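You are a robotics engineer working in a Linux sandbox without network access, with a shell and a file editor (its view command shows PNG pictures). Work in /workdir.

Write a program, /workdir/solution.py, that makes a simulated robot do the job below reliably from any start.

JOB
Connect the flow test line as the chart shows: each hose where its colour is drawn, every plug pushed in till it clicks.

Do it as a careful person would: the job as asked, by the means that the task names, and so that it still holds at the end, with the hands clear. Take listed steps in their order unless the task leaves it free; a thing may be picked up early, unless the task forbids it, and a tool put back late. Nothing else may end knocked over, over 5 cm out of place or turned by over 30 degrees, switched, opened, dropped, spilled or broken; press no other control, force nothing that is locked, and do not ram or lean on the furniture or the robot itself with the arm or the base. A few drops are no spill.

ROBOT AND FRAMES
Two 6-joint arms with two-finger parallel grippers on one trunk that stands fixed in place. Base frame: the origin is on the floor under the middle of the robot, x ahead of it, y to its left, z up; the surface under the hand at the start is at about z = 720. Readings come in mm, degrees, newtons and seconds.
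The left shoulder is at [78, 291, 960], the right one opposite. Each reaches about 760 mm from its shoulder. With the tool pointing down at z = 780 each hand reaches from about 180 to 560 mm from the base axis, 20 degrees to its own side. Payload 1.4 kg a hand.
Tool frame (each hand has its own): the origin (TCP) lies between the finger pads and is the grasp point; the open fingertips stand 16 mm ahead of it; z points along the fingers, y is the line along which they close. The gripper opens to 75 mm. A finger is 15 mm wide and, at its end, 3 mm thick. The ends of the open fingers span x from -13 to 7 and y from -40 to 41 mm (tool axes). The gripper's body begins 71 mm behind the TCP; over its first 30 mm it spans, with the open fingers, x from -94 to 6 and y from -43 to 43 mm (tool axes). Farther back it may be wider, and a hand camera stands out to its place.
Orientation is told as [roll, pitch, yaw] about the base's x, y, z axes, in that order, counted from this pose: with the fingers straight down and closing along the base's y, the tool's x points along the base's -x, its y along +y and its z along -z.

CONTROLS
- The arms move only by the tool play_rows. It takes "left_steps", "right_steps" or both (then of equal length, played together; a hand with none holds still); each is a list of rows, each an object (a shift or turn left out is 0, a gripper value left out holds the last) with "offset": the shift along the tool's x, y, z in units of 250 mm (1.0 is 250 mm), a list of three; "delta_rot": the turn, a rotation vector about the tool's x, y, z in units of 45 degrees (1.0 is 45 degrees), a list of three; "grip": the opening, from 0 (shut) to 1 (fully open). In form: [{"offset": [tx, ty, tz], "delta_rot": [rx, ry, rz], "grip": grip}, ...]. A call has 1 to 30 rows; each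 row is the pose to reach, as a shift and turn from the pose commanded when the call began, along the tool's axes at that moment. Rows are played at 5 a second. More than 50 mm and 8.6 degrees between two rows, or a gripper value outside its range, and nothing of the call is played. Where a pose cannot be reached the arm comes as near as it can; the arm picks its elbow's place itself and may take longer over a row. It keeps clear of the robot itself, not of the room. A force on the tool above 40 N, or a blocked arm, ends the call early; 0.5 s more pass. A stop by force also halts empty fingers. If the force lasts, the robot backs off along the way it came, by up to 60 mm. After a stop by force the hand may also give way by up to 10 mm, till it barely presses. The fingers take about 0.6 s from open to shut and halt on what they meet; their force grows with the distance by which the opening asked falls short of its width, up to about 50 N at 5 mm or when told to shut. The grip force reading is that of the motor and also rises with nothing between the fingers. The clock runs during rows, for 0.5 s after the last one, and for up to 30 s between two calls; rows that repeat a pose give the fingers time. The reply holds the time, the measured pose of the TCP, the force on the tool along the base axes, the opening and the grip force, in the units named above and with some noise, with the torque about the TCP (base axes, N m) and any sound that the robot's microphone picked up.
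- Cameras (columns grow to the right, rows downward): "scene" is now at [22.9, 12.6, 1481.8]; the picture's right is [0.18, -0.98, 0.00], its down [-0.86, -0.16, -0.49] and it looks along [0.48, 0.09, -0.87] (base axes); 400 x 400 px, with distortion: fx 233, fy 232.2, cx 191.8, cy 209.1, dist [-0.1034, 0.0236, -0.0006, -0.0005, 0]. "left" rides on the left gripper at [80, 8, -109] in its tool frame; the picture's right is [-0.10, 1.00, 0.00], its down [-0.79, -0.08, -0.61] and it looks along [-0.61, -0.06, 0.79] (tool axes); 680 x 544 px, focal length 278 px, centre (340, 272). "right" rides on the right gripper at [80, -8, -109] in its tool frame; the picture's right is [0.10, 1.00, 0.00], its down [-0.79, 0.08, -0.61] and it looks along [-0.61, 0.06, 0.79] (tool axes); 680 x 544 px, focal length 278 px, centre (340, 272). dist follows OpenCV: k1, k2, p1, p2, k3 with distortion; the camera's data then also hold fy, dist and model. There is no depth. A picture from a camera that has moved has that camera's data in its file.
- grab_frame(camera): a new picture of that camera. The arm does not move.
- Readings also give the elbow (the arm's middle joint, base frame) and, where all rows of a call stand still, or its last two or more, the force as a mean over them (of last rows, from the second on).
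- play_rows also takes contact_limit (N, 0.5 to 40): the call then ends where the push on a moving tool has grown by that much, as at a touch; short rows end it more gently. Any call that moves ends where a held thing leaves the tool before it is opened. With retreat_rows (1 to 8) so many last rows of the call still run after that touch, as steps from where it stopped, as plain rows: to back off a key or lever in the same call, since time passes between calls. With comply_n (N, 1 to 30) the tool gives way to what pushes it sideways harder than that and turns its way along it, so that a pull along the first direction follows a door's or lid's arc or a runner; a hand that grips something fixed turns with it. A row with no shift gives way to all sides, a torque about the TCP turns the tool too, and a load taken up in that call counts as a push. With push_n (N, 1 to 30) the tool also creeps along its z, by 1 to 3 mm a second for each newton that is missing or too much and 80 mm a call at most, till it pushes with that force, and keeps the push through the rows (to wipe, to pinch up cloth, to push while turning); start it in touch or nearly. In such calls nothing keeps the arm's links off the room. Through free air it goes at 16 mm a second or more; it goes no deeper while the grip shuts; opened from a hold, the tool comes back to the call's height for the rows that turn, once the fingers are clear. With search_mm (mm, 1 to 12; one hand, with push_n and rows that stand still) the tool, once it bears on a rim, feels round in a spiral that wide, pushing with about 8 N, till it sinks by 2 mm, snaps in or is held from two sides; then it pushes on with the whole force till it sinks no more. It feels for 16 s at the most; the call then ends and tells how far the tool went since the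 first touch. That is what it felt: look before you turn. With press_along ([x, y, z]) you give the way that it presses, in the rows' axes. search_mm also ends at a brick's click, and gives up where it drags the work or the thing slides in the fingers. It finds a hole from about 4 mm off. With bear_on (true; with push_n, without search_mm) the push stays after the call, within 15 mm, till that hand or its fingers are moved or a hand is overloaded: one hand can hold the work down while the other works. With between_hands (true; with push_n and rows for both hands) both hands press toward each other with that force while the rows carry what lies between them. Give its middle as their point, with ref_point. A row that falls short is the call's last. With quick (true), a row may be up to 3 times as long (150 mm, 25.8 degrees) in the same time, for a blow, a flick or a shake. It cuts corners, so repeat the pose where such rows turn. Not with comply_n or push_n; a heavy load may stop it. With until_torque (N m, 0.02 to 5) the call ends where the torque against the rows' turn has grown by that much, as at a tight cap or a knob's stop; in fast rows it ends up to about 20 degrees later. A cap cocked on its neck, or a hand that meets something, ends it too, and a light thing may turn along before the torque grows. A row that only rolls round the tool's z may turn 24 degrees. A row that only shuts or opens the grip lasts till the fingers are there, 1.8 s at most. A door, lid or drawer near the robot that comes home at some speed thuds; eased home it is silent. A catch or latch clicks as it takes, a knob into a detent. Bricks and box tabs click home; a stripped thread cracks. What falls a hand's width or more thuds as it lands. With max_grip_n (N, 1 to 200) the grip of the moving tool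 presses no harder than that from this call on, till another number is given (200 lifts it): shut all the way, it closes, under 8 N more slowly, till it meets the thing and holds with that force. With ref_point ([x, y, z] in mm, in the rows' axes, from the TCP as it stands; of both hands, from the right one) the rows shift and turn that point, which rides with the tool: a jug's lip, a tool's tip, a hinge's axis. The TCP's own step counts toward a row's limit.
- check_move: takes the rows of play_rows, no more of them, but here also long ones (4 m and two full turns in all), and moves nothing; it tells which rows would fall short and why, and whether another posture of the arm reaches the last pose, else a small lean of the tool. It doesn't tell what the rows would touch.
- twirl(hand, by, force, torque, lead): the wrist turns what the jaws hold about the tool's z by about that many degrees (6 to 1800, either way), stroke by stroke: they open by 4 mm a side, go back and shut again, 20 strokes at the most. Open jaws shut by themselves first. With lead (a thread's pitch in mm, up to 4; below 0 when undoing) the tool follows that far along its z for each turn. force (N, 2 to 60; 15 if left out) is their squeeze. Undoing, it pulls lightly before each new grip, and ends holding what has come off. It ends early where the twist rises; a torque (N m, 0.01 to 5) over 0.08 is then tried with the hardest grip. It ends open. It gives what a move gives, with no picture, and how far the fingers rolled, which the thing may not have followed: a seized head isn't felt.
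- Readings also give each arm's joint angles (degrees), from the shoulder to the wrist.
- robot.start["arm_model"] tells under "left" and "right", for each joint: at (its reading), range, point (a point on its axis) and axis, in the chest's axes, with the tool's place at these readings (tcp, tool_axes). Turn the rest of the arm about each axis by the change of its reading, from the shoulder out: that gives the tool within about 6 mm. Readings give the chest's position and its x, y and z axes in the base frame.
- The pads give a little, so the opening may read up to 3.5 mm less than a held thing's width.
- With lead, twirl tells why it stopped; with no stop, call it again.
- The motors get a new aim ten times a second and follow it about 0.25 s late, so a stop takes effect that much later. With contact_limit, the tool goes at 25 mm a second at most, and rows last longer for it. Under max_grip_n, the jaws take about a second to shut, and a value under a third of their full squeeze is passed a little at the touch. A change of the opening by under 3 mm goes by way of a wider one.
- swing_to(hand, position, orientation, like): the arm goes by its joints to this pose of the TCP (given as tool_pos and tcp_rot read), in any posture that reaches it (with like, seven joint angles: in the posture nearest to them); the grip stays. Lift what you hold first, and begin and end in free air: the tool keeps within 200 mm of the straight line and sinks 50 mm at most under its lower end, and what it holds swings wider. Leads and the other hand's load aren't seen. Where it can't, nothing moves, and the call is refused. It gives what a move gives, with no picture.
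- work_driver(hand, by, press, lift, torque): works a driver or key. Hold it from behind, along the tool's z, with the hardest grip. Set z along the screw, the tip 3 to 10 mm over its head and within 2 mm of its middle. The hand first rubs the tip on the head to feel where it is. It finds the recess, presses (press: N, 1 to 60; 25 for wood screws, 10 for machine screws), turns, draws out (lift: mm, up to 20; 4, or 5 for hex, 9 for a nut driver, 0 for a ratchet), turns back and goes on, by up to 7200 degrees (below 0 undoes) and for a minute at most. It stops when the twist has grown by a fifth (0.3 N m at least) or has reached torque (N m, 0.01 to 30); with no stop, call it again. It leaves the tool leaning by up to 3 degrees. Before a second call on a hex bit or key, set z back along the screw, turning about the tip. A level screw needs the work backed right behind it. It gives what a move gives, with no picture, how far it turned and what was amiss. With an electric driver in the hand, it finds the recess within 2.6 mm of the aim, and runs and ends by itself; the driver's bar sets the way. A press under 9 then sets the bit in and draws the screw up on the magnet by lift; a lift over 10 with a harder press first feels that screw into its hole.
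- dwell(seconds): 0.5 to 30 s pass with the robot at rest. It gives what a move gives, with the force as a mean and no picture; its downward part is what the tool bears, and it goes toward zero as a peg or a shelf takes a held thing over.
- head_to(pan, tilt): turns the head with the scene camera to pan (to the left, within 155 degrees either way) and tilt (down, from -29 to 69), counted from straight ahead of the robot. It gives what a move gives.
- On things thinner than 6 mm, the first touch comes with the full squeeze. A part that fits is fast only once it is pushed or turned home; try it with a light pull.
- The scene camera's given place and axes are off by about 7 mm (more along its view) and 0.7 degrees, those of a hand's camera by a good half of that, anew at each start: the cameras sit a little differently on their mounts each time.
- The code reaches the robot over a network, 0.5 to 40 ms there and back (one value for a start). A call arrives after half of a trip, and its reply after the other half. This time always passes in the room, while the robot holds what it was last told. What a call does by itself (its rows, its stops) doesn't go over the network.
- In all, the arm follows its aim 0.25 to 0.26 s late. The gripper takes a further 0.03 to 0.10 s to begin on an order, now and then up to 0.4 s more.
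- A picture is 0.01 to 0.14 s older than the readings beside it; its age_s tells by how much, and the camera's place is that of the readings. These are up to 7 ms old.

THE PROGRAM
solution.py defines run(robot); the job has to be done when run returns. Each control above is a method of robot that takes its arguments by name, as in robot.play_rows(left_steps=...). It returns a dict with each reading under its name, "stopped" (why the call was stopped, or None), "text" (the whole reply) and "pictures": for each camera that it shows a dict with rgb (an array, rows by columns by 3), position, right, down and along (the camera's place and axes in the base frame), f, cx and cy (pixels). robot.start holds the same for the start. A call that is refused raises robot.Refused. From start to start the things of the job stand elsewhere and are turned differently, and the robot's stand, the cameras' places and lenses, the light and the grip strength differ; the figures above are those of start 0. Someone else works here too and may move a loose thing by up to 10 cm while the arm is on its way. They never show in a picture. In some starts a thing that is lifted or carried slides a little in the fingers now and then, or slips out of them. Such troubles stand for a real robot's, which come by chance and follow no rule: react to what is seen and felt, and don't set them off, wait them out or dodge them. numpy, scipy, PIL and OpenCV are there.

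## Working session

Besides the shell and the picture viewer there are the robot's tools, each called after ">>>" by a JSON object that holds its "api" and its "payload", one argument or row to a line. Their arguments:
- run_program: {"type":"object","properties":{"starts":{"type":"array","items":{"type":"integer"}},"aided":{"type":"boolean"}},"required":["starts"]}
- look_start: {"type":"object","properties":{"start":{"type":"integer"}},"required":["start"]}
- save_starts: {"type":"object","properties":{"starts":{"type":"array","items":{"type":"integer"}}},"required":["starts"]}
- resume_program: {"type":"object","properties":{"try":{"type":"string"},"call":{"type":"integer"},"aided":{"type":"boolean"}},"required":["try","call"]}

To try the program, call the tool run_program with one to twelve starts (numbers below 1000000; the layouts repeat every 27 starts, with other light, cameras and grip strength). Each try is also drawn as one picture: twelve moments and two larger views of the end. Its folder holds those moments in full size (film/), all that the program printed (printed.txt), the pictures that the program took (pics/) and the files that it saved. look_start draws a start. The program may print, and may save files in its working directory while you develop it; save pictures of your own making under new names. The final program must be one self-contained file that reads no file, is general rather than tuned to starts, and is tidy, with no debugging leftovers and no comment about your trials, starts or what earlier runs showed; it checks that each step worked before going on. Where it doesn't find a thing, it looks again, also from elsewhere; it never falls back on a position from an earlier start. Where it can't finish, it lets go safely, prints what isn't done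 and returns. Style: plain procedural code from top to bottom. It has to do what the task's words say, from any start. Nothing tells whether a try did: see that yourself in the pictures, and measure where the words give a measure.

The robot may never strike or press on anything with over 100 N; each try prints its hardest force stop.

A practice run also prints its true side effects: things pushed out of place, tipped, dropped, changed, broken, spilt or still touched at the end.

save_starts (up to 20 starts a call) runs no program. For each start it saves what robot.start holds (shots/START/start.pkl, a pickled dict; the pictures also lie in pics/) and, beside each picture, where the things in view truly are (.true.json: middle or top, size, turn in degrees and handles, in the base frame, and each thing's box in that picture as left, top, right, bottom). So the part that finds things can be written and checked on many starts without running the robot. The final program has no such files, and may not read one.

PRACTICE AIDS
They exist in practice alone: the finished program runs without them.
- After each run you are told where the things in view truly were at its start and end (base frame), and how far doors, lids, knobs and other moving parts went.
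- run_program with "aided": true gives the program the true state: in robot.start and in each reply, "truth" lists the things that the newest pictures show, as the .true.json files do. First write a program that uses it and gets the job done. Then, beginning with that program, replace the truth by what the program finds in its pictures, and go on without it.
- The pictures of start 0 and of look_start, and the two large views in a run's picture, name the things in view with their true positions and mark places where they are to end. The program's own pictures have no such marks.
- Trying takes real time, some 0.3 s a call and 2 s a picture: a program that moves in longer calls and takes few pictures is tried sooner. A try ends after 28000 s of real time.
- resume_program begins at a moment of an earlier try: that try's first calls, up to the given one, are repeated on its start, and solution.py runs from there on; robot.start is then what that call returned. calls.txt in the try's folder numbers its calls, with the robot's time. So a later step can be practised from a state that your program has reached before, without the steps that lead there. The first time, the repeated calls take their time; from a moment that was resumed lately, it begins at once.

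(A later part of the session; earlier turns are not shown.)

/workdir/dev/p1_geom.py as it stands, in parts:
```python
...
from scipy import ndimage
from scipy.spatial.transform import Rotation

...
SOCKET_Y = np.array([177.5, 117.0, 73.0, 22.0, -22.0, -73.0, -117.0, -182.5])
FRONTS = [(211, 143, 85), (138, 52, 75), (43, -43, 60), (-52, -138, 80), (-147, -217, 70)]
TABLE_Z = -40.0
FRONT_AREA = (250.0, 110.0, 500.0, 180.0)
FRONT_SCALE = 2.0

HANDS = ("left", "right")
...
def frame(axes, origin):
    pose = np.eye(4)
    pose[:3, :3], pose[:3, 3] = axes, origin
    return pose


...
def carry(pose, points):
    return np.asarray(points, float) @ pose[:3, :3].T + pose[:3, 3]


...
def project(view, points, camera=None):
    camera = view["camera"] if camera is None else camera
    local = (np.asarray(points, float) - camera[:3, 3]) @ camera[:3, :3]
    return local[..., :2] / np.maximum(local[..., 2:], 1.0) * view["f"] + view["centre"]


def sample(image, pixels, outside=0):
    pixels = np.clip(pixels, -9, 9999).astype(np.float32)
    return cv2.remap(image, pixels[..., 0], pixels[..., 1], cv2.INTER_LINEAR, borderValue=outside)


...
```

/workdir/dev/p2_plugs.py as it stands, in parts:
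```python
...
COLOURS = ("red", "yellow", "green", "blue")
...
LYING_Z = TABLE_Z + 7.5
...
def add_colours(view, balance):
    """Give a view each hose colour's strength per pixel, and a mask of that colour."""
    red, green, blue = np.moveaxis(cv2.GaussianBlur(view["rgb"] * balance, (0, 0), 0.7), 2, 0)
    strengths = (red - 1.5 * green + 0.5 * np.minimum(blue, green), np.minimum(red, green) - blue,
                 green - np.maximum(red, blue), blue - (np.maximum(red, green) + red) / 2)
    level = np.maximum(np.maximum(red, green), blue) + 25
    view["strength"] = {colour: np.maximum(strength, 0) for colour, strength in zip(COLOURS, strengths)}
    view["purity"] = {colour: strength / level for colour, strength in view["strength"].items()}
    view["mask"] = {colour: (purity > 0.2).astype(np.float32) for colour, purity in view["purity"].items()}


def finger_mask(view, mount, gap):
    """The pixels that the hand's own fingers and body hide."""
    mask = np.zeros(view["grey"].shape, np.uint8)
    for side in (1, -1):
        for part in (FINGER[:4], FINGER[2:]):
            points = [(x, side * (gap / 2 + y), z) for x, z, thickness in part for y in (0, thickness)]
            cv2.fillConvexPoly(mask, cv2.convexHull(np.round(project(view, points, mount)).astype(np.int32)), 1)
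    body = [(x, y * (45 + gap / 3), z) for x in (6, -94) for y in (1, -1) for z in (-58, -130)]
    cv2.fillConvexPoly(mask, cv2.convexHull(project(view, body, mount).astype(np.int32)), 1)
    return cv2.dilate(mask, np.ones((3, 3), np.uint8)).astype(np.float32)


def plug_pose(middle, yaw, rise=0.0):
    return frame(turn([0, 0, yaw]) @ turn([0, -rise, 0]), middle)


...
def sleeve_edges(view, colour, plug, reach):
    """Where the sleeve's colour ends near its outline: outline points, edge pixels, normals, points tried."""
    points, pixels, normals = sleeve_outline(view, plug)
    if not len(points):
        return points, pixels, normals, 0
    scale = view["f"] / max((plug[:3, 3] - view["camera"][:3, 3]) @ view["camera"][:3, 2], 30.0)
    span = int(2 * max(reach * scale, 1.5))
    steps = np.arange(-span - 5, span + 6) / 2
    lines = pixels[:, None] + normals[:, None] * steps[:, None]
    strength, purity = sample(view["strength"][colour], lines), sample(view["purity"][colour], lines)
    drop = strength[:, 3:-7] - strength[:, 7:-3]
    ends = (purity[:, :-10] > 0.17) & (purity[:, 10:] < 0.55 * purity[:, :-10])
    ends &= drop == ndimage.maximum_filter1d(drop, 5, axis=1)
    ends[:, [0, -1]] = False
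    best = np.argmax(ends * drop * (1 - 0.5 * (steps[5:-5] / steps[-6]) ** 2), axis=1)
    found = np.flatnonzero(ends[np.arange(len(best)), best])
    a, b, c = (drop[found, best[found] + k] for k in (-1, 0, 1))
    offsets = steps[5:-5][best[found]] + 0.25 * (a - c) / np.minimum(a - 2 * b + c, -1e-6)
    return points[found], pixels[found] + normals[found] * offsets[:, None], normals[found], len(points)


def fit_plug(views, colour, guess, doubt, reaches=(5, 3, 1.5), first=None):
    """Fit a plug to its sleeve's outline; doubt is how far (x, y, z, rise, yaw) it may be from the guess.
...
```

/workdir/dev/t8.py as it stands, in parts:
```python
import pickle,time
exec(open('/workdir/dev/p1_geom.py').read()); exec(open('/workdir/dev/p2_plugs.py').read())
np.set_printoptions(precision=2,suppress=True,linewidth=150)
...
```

```bash
cd /workdir; python3 - <<'E'
s=open('dev/p2_plugs.py').read()
s=s.replace('''    view["mask"] = {colour: (purity > 0.2).astype(np.float32) for colour, purity in view["purity"].items()}
''','''    view["mask"] = {colour: (view["purity"][colour] > 0.18) & (strength > 0.4 * ndimage.maximum_filter(strength, 5))
                    for colour, strength in view["strength"].items()}
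''')
s+='''

def pixel_rays(view, rows, columns):
    flat = (np.stack([columns, rows], -1) - view["centre"]) / view["f"]
    return flat @ view["camera"][:3, :2].T + view["camera"][:3, 2]


def add_evidence(view):
    """Give a view a map for each colour: 1 on its hose, -1 on bare ground, 0 where nothing can be told."""
    rays, eye = pixel_rays(view, *np.indices(view["grey"].shape)), view["camera"][:3, 3]
    _, y, z = np.moveaxis(eye - rays * eye[0] / np.maximum(rays[..., :1], 1e-3), 2, 0)
    seen = (z < 34) & (view["hidden"] == 0)
    brass = np.any([np.hypot(y - socket, z) < 10.5 for socket in SOCKET_Y], axis=0)
    bare = seen & ~np.any(list(view["mask"].values()), axis=0)
    view["evidence"] = {colour: (mask & seen & ~(brass & (colour == "yellow"))).astype(np.float32) - bare
                        for colour, mask in view["mask"].items()}


def spots_behind(view, mask, heights):
    """For each pixel of the mask the points of its ray at these heights, and which lie over the bench."""
    rays, eye = pixel_rays(view, *np.nonzero(mask)), view["camera"][:3, 3]
    spots = eye + rays[:, None] * ((heights - eye[2]) / np.minimum(rays[:, 2:], -0.05))[..., None]
    return spots, (spots[..., 0] < -2) & (np.abs(spots[..., 1]) < 330)


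def trace_hose(views, colour):
    """Points along the middle of a hose, where two views agree; of several such along a ray, the lowest."""
    heights = np.arange(TABLE_Z + 3, 75, 1.5)
    points = [np.zeros((0, 3))]
    for view, other in (views, views[::-1]):
        width = cv2.distanceTransform(np.uint8(view["evidence"][colour] > 0), cv2.DIST_L2, 5)
        middle = (width > 0) & (width < 12) & (width > ndimage.maximum_filter(width, 3) - 0.5)
        if not middle.any():
            continue
        spots, over_bench = spots_behind(view, middle, heights)
        match = sample(cv2.GaussianBlur(other["evidence"][colour], (0, 0), 1.2), project(other, spots))
        peaks = (match == ndimage.maximum_filter1d(match, 3, axis=1)) & (match > 0.2)
        peaks[:, 0] |= np.abs(match[:, 0]) < 0.2
        rank = (np.minimum(match, 0.4) + 1 - 0.002 * heights) * (peaks & over_bench)
        points.append(spots[np.arange(len(spots)), rank.argmax(1)][rank.max(1) > 0])
    points = np.concatenate(points)
    return points[cKDTree(points).query_ball_point(points, 4.0, return_length=True) >= 5] if len(points) else points


def plug_likeness(views, colour, middles, axes):
    """How well a plug at each middle, turned in each way, explains the views; 1 is the best."""
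    probes = [(x, y, 0, 0.4 / 15) for x in (-10, -5, 0, 5, 10) for y in (-4.5, 0, 4.5)]
    probes += [(x, y, 0, -0.15 / 4) for x in (-7, 7) for y in (-10.5, 10.5)]
    probes += [(20, y, 4, -0.1 / 3) for y in (-4, 0, 4)] + [(-18, y, 4, -0.15 / 3) for y in (-3, 0, 3)]
    probes += [(x, 0, 0, 0.14 / 3) for x in (-27, -31, -35)] + [(-27, y, 0, -0.03) for y in (-7, 7)]
    probes = np.array(probes)
    points = middles[:, None] + (probes[:, :3] @ np.swapaxes(axes, 1, 2)).reshape(-1, 3)
    seen = np.mean([sample(view["evidence"][colour], project(view, points)) for view in views], axis=0)
    return seen.reshape(len(middles), len(axes), -1) @ probes[:, 3]


def sleeve_spots(views, colour):
    """Points that lie well inside a patch of this colour in both views, or on the table and in one."""
    heights = np.arange(LYING_Z, 45, 3.0)
    thick = []
    for view in views:
        depth = (LYING_Z - view["camera"][2, 3]) / np.minimum(pixel_rays(view, *np.indices(view["grey"].shape))[..., 2], -0.1)
        width = cv2.distanceTransform(np.uint8(view["evidence"][colour] >= 0), cv2.DIST_L2, 5)
        thick.append((width - 0.5) * depth / view["f"] > 4.2)
    found = [np.zeros((0, 3))]
    for a, b in ((0, 1), (1, 0)):
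        spots, over_bench = spots_behind(views[a], thick[a] & (views[a]["evidence"][colour] > 0), heights)
        if len(spots):
            match = sample(np.where(thick[b], views[b]["evidence"][colour], -1), project(views[b], spots))
            found.append(spots[over_bench & (match > np.where(heights > LYING_Z, 0.3, -0.3))])
    spots = np.concatenate(found)
    return spots[np.unique(np.round(spots / 2.5), axis=0, return_index=True)[1]]


def find_plugs(views, colour, seated):
    """The loose plugs of a colour, given those that are seated."""
    spots = sleeve_spots(views, colour)
    if len(seated) == 2 or not len(spots):
        return []
    ways = np.array([plug_pose([0, 0, 0], yaw, rise)[:3, :3] for yaw in range(0, 360, 15) for rise in (0, -30, 30)])
    likeness = np.concatenate([plug_likeness(views, colour, part, ways)
                               for part in np.array_split(spots, len(spots) // 300 + 1)])
    likeness[np.abs(ways[:, 2, 0]) * 10 > spots[:, 2:] - LYING_Z + 1] = 0
    best, candidates = likeness.max(1) - 0.001 * (spots[:, 2] - LYING_Z), []
    while best.max() > 0.35 and len(candidates) < 8:
        index = best.argmax()
        best[np.linalg.norm(spots - spots[index], axis=1) < 9] = 0
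        guess = frame(ways[likeness[index].argmax()], spots[index])
        plug, shares = fit_plug(views, colour, guess, np.array([5, 5, 1.5, 8, 15.0]), (4, 2.5, 2))
        merit = plug_likeness(views, colour, plug[None, :3, 3], plug[None, :3, :3])[0, 0] + np.mean(shares)
        candidates.append((merit - 0.003 * abs(plug[2, 3] - LYING_Z), plug))
    plugs = list(seated)
    for merit, plug in sorted(candidates, key=lambda candidate: -candidate[0]):
        if merit > 0.75 and len(plugs) < 2 and not any(in_line(views, plug, other) for other in plugs):
            plugs.append(plug)
    DBG[colour] = (len(spots), [round(float(m), 2) for m, _ in candidates])
    return plugs[len(seated):]


def in_line(views, plug, other):
    """Whether two plugs take up the same place in one of the views."""
    for view in views:
        ray = plug[:3, 3] - view["camera"][:3, 3]
        sleeve = carry(other, np.outer([-9, -4.5, 0, 4.5, 9], [1, 0, 0])) - view["camera"][:3, 3]
        if np.linalg.norm(np.cross(ray, sleeve), axis=1).min() < 6 * np.linalg.norm(ray):
            return True
    return False


def read_chart(view):
    """The colour drawn at each socket, from the rows of the chart that cut eight lines; None if unclear."""
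    y, z = np.meshgrid(np.arange(260, -260, -0.5), np.arange(300, 110, -1.0))
    votes = []
    for slope in np.arange(-0.06, 0.07, 0.02):
        pixels = project(view, np.stack([np.full_like(y, CHART_X), y, z + slope * y], -1))
        masks = [sample(np.float32(view["mask"][colour]), pixels) > 0.5 for colour in COLOURS]
        for row in zip(*masks):
            runs = [(run.start, run.stop - run.start, colour) for colour, line in zip(COLOURS, row)
                    for run, in ndimage.find_objects(ndimage.label(line)[0]) if run.stop - run.start > 6]
            order = tuple(colour for _, _, colour in sorted(runs))
            if sorted(order) == sorted(COLOURS * 2) and all(width < 34 for _, width, _ in runs):
                votes.append(order)
    chart = max(set(votes), key=votes.count, default=None)
    DBG["chart"] = (len(votes), votes.count(chart))
    return chart if votes.count(chart) > max(10, 0.8 * len(votes)) else None
'''
open('dev/p2_plugs.py','w').write(s)
s=open('dev/p1_geom.py').read()
s=s.replace("from scipy.spatial.transform","from scipy.spatial import cKDTree\nfrom scipy.spatial.transform").replace("TABLE_Z = -40.0\n","TABLE_Z = -40.0\nCHART_X = 150.0\nDBG = {}\n")
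open('dev/p1_geom.py','w').write(s)
E
cat > dev/lib.py <<'E'
import pickle,sys,time,glob,os
for p in ('p1_geom','p2_plugs','p3_arm','p4_survey','p5_plan','p6_work'):
    if os.path.exists('/workdir/dev/%s.py'%p): exec(compile(open('/workdir/dev/%s.py'%p).read(),p,'exec'))
np.set_printoptions(precision=1,suppress=True,linewidth=170)
RGB={'red':(255,0,0),'yellow':(200,160,0),'green':(0,150,0),'blue':(0,80,255)}
def mk(l):
    v=dict(l[1]); v['rgb']=v['rgb'].astype(np.float32); v['grey']=v['rgb'].mean(2); v['hidden']=finger_mask(v,l[2],l[3]); add_colours(v,l[4]); add_evidence(v); return v
def topview(H,P):
    im=np.full((330,600,3),255,np.uint8); px=lambda p:(int(300-p[1]),int(10-p[0]))
    for c in H:
        for p in H[c]:
            k=np.clip((p[2]+37)/60,0,1); cv2.circle(im,px(p),1+int(k*4),tuple(int(a*(1-k*.8)) for a in RGB[c]),-1)
    for c in P:
        for T in P[c]: cv2.polylines(im,[np.array([px(p) for p in carry(T,[(-13,-7,0),(13,-7,0),(23,0,0),(13,7,0),(-13,7,0)])])],True,(255,0,255),1)
    return im
def grid(ims,cols,out='pics/m.png',s=1):
    h=max(i.shape[0] for i in ims); w=max(i.shape[1] for i in ims); W=np.zeros((h*((len(ims)-1)//cols+1),w*cols,3),np.uint8)
    for k,i in enumerate(ims): W[h*(k//cols):h*(k//cols)+i.shape[0],w*(k%cols):w*(k%cols)+i.shape[1]]=i
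    cv2.imwrite('/workdir/'+out,cv2.resize(W[...,::-1],None,fx=s,fy=s,interpolation=cv2.INTER_AREA if s<1 else cv2.INTER_CUBIC))
E
cat > dev/t13.py <<'E'
exec(open('/workdir/dev/lib.py').read())
ims=[]
for d in ['010_start1','010_start7','010_start23','010_start19','009_start0']:
    L=pickle.load(open('runs/%s/log.pkl'%d,'rb'))
    for l in L:
        if l[0]=='chart': t=time.time(); print(read_chart(mk(l)),DBG['chart'],round(time.time()-t,2))
    O=[l for l in L if l[0]=='over']
    for k,(a,b) in enumerate(zip(O[::2],O[1::2])):
        if np.linalg.norm(a[1]['camera'][:3,3]-b[1]['camera'][:3,3])<50 or k==7: continue
        t=time.time(); V=[mk(a),mk(b)]; t1=time.time(); H={c:trace_hose(V,c) for c in COLOURS}; t2=time.time(); P={c:find_plugs(V,c,[]) for c in COLOURS}; t3=time.time()
        print(d,k,np.array([t1-t,t2-t1,t3-t2]),[DBG[c] for c in COLOURS])
        T={tuple(t['centre']):t for t in a[5]+b[5]}; g=[t for t in T.values() if t['name']=='guard sleeve'][0]['centre']; o=np.array([g[0]-31,g[1]-302.5,760])
        print('   ',' '.join(str(min([p[:3,3]+o-t['centre'] for p in P[t['name'].split()[0]]]+[np.ones(3)*99],key=np.linalg.norm)) for t in T.values() if 'hose plug' in t['name']))
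        ims+=[a[1]['rgb'][::-1,::-1][214:,80:],topview(H,P)]
grid(ims,4,s=.75)
E
python3 dev/t13.py
```

```text
('red', 'yellow', 'blue', 'red', 'yellow', 'blue', 'green', 'green') (102, 102) 0.25Traceback (most recent call last):
  File "/workdir/dev/t13.py", line 11, in <module>
    print(d,k,np.array([t1-t,t2-t1,t3-t2]),[DBG[c] for c in COLOURS])
                                            ~~~^^^
KeyError: 'yellow'
```

View /workdir/pics/m.png

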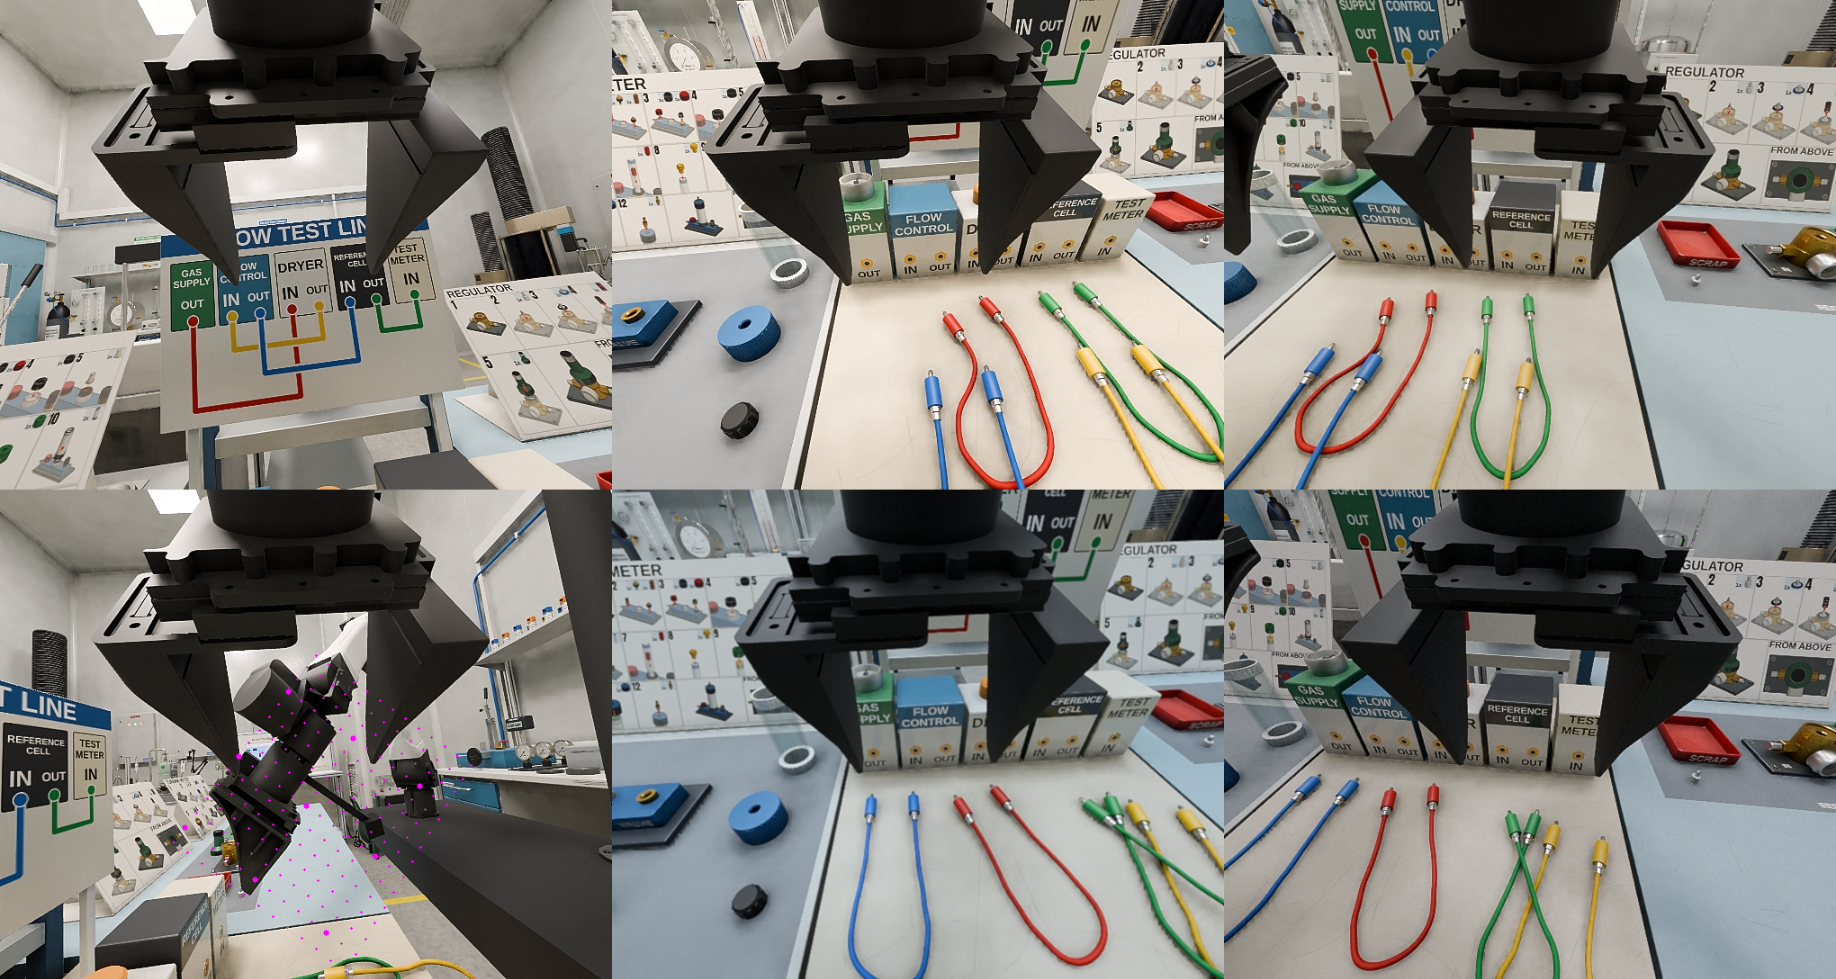

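```bash
cd /workdir; cat > dev/t14.py <<'E'
exec(open('/workdir/dev/lib.py').read())
ims=[]
for d in ['010_start1','010_start23','010_start19']:
    L=pickle.load(open('runs/%s/log.pkl'%d,'rb'))
    l=[l for l in L if l[0]=='over'][1]; v=mk(l); print(l[4])
    p=np.max([v['purity'][c] for c in COLOURS],0)
    m=sum((v['evidence'][c]>0)[...,None]*np.array(RGB[c]) for c in COLOURS)+(v['evidence']['red']<0)[...,None]*80
    for im in (l[1]['rgb'],cv2.applyColorMap(np.uint8(np.clip(p*510,0,255)),cv2.COLORMAP_JET)[...,::-1],np.uint8(np.clip(m,0,255))): ims.append(im[::-1,::-1][280:480,60:460])
grid(ims,3,s=1.5)
E
python3 dev/t14.py
```

```text
[0.9 1.  1.1]
[0.9 1.  1.1]
[0.9 1.  1.2]
```

View /workdir/pics/m.png

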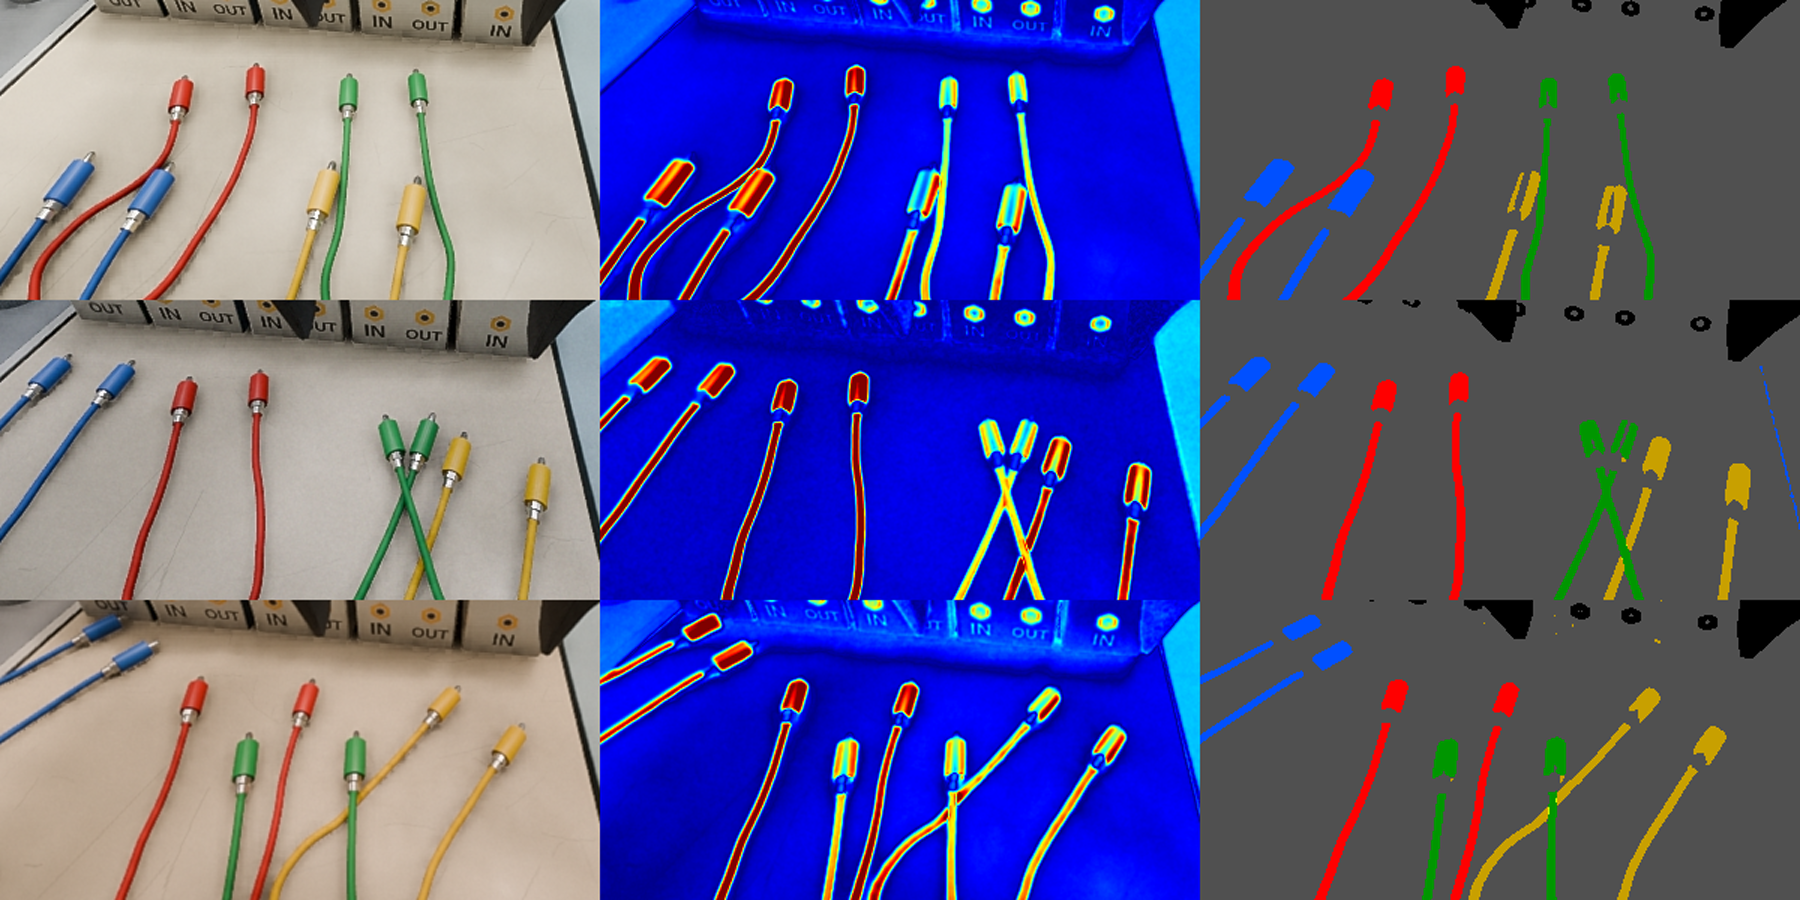

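```bash
cd /workdir; python3 - <<'E'
s=open('dev/p2_plugs.py').read()
a=s.index('    level = np.maximum(np.maximum(red, green), blue) + 25'); b=s.index('\n\ndef finger_mask')
s=s[:a]+'''    level = np.maximum(np.maximum(red, green), blue)
    levels = (1.2 * level + 20, 0.5 * level + 80, 0.5 * level + 30, 1.3 * level + 20)
    view["strength"], view["purity"], view["mask"] = {}, {}, {}
    for colour, strength, level in zip(COLOURS, strengths, levels):
        purity = np.maximum(strength, 0) / level
        sure = (purity > 0.18) & (strength > 0.4 * ndimage.maximum_filter(strength, 5))
        gloss = cv2.morphologyEx(np.uint8(sure), cv2.MORPH_CLOSE, np.ones((9, 9), np.uint8)) & (purity > 0.1)
        view["strength"][colour], view["purity"][colour] = np.maximum(strength, 0), purity
        view["mask"][colour] = sure | (gloss > 0)
'''+s[b:]
s=s.replace("ends = (purity[:, :-10] > 0.17) & (purity[:, 10:] < 0.55 * purity[:, :-10])","ends = (purity[:, :-10] > 0.15) & (purity[:, 10:] < 0.5 * purity[:, :-10])")
open('dev/p2_plugs.py','w').write(s)
E
python3 dev/t13.py
```

```text
('red', 'yellow', 'blue', 'red', 'yellow', 'blue', 'green', 'green') (114, 114) 0.3
010_start1 0 [0.2 0.  1.1] [(797, [1.89, 1.91, 1.89, 1.07, 1.88, 0.58, 0.45, 0.32]), (215, [1.91, 1.83, 0.91, 1.13, 1.14, 0.56, 0.35, 0.57]), (132, [1.84, 1.87, 1.82, 0.93, 1.86, 0.59, 0.47]), (2772, [1.93, 1.9, 0.59, 1.84, 1.46, 0.53, 0.59, 0.54])]
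    [-0.9  0.4  0.8] [-0.5  1.1  0.9] [-0.1  0.3  0.7] [-0.5  1.2  0.6] [-0.6  0.6  0.5] [-0.2  1.   0.4] [-0.5  0.9  0.5] [-0.9  1.   0.7]
('red', 'yellow', 'blue', 'red', 'yellow', 'blue', 'green', 'green') (131, 131) 0.27
010_start7 0 [0.2 0.  0.8] [(622, [1.77, 1.84, 0.76, 1.82, 1.77, 0.67, 0.57, 0.63]), (185, [1.84, 1.78, 0.91, 1.77, 1.83, 0.54, 0.48, 0.83]), (297, [1.56, 1.48, 1.25, 0.87, 1.12, 0.64, 1.48, 1.11]), (1879, [1.89, 1.8, 0.49, 1.82, 1.48, 0.68, 0.67, 0.65])]
    [-1.7  0.1  1.4] [-1.1  0.6  1. ] [-0.5  0.4  1.3] [-1.6  0.2  1.4] [-0.5  0.9  0.7] [0.  0.5 0.6] [-0.7  1.   0.7] [-0.6  1.2  0.6]
('red', 'yellow', 'blue', 'red', 'yellow', 'blue', 'green', 'green') (128, 128) 0.26
010_start23 0 [0.2 0.  0.6] [(568, [1.8, 1.8, 1.8, 1.79, 0.55, 0.9, 0.27, 0.4]), (122, [1.92, 1.87, 1.91, 0.41, 1.3]), (242, [1.68, 1.69, 1.01, 1.06, 0.88, 0.77, 1.67, 0.66]), (711, [1.89, 1.8, 0.3, 1.79, 1.9, 0.87, 0.49, 0.68])]
    [-0.7  0.7  1. ] [-0.9  0.4  1. ] [-1.   0.5  0.7] [-0.3  1.2  0.5] [-0.6 -0.2  0.9] [-1.5 -0.   1.4] [-0.5  0.6  0.4] [-1.1  1.4  0.4]
('red', 'yellow', 'blue', 'red', 'yellow', 'blue', 'green', 'green') (133, 133) 0.24
010_start19 0 [0.1 0.  0.5] [(796, [1.81, 1.78, 1.8, 0.47, 1.76, 0.32, 0.22, 0.28]), (98, [1.89, 1.9, 1.9, 1.85, 0.92, 0.56]), (113, [1.88, 1.78, 1.78, 0.55, 1.69]), (862, [1.66, 1.66, 1.29, 1.46, 0.96, 0.62, 0.59, 0.3])]
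    [-0.6  1.   0.8] [-1.5  0.3  0.8] [-1.   0.5  0.6] [-0.4  0.3  0.4] [0.4 1.  0.8] [-0.5  0.2  1. ] [-0.3  1.3  0.6] [-0.8  0.6 -0.1]
009_start0 0 [0.2 0.  0.6] [(1721, [1.93, 1.94, 1.21, 1.92, 0.94, 0.55, 0.38, 0.36]), (27, [1.54, 1.63, 0.53, 0.49]), (143, [1.83, 1.86, 0.75, 1.85, 1.8, 0.44, 0.49, 0.55]), (544, [1.78, 1.79, 0.83, 1.8, 1.8, 0.58, 0.46, 1.05])]
    [-0.3  1.1  0.6] [-0.9  0.9 -0.3] [-0.6  0.7  1. ] [-0.9  0.4  1.3] [-0.5 -0.   0.9] [-0.5 -0.3  1. ] [-0.9  0.3  0.7] [-1.1  0.6  0.8]
009_start0 1 [0.1 0.  0.7] [(1960, [1.93, 1.58, 1.92, 0.96, 1.16, 1.64, 0.77, 0.4]), (34, [1.53, 1.69, 0.49, 0.76, 0.55, 0.39]), (125, [1.88, 1.49, 0.82, 1.85, 0.93, 0.64]), (550, [1.78, 1.8, 0.79, 1.82, 1.78, 0.58, 0.7, 0.7])]
    [ 0.7  0.9 -0.7] [-1.6  0.2  0.2] [-0.3  0.7  0.9] [-1.3  0.7  1.7] [-0.6  0.  -0.2] [-0.9  0.2 -0.1] [-0.6  0.3  0.5] [-0.8  0.5  0.7]
009_start0 6 [0.1 0.  0.7] [(1890, [1.72, 1.5, 1.43, 0.87, 0.65, 1.72, 0.36, 0.48]), (97, [1.72, 1.7, 1.58, 1.7, 1.64, 0.78, 0.4]), (149, [1.71, 1.76, 1.76, 1.7, 0.66, 0.73, 0.87]), (561, [1.79, 1.74, 0.6, 1.75, 1.78, 0.44, 0.73])]
    [-0.1  0.4 -0.8] [-1.7  0.8  1. ] [-0.5  0.6  0.5] [-1.9  1.5  0.6] [-0.3  0.3 -0.6] [-1.   0.  -0.1] [-1.1  0.9  0.4] [-1.4  0.6  1.5]
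009_start0 8 [0.1 0.  0.6] [(1804, [1.67, 1.67, 1.52, 0.6, 1.57, 0.59, 0.41, 0.39]), (128, [1.77, 1.61, 1.76, 1.0, 0.69, 0.53, 0.67, 0.48]), (157, [1.68, 1.76, 1.74, 1.69, 0.7, 1.19, 1.07]), (552, [1.51, 1.71, 1.69, 0.31, 0.69, 0.84])]
    [-0.3  0.8 -0.2] [-0.9  0.9  0.5] [-0.8  0.2  1.1] [-1.5  1.   0.3] [-1.6  0.8  1.6] [-0.4  2.4 -1.6] [-2.   1.2  1.1] [-0.7  0.2  0.9]
```

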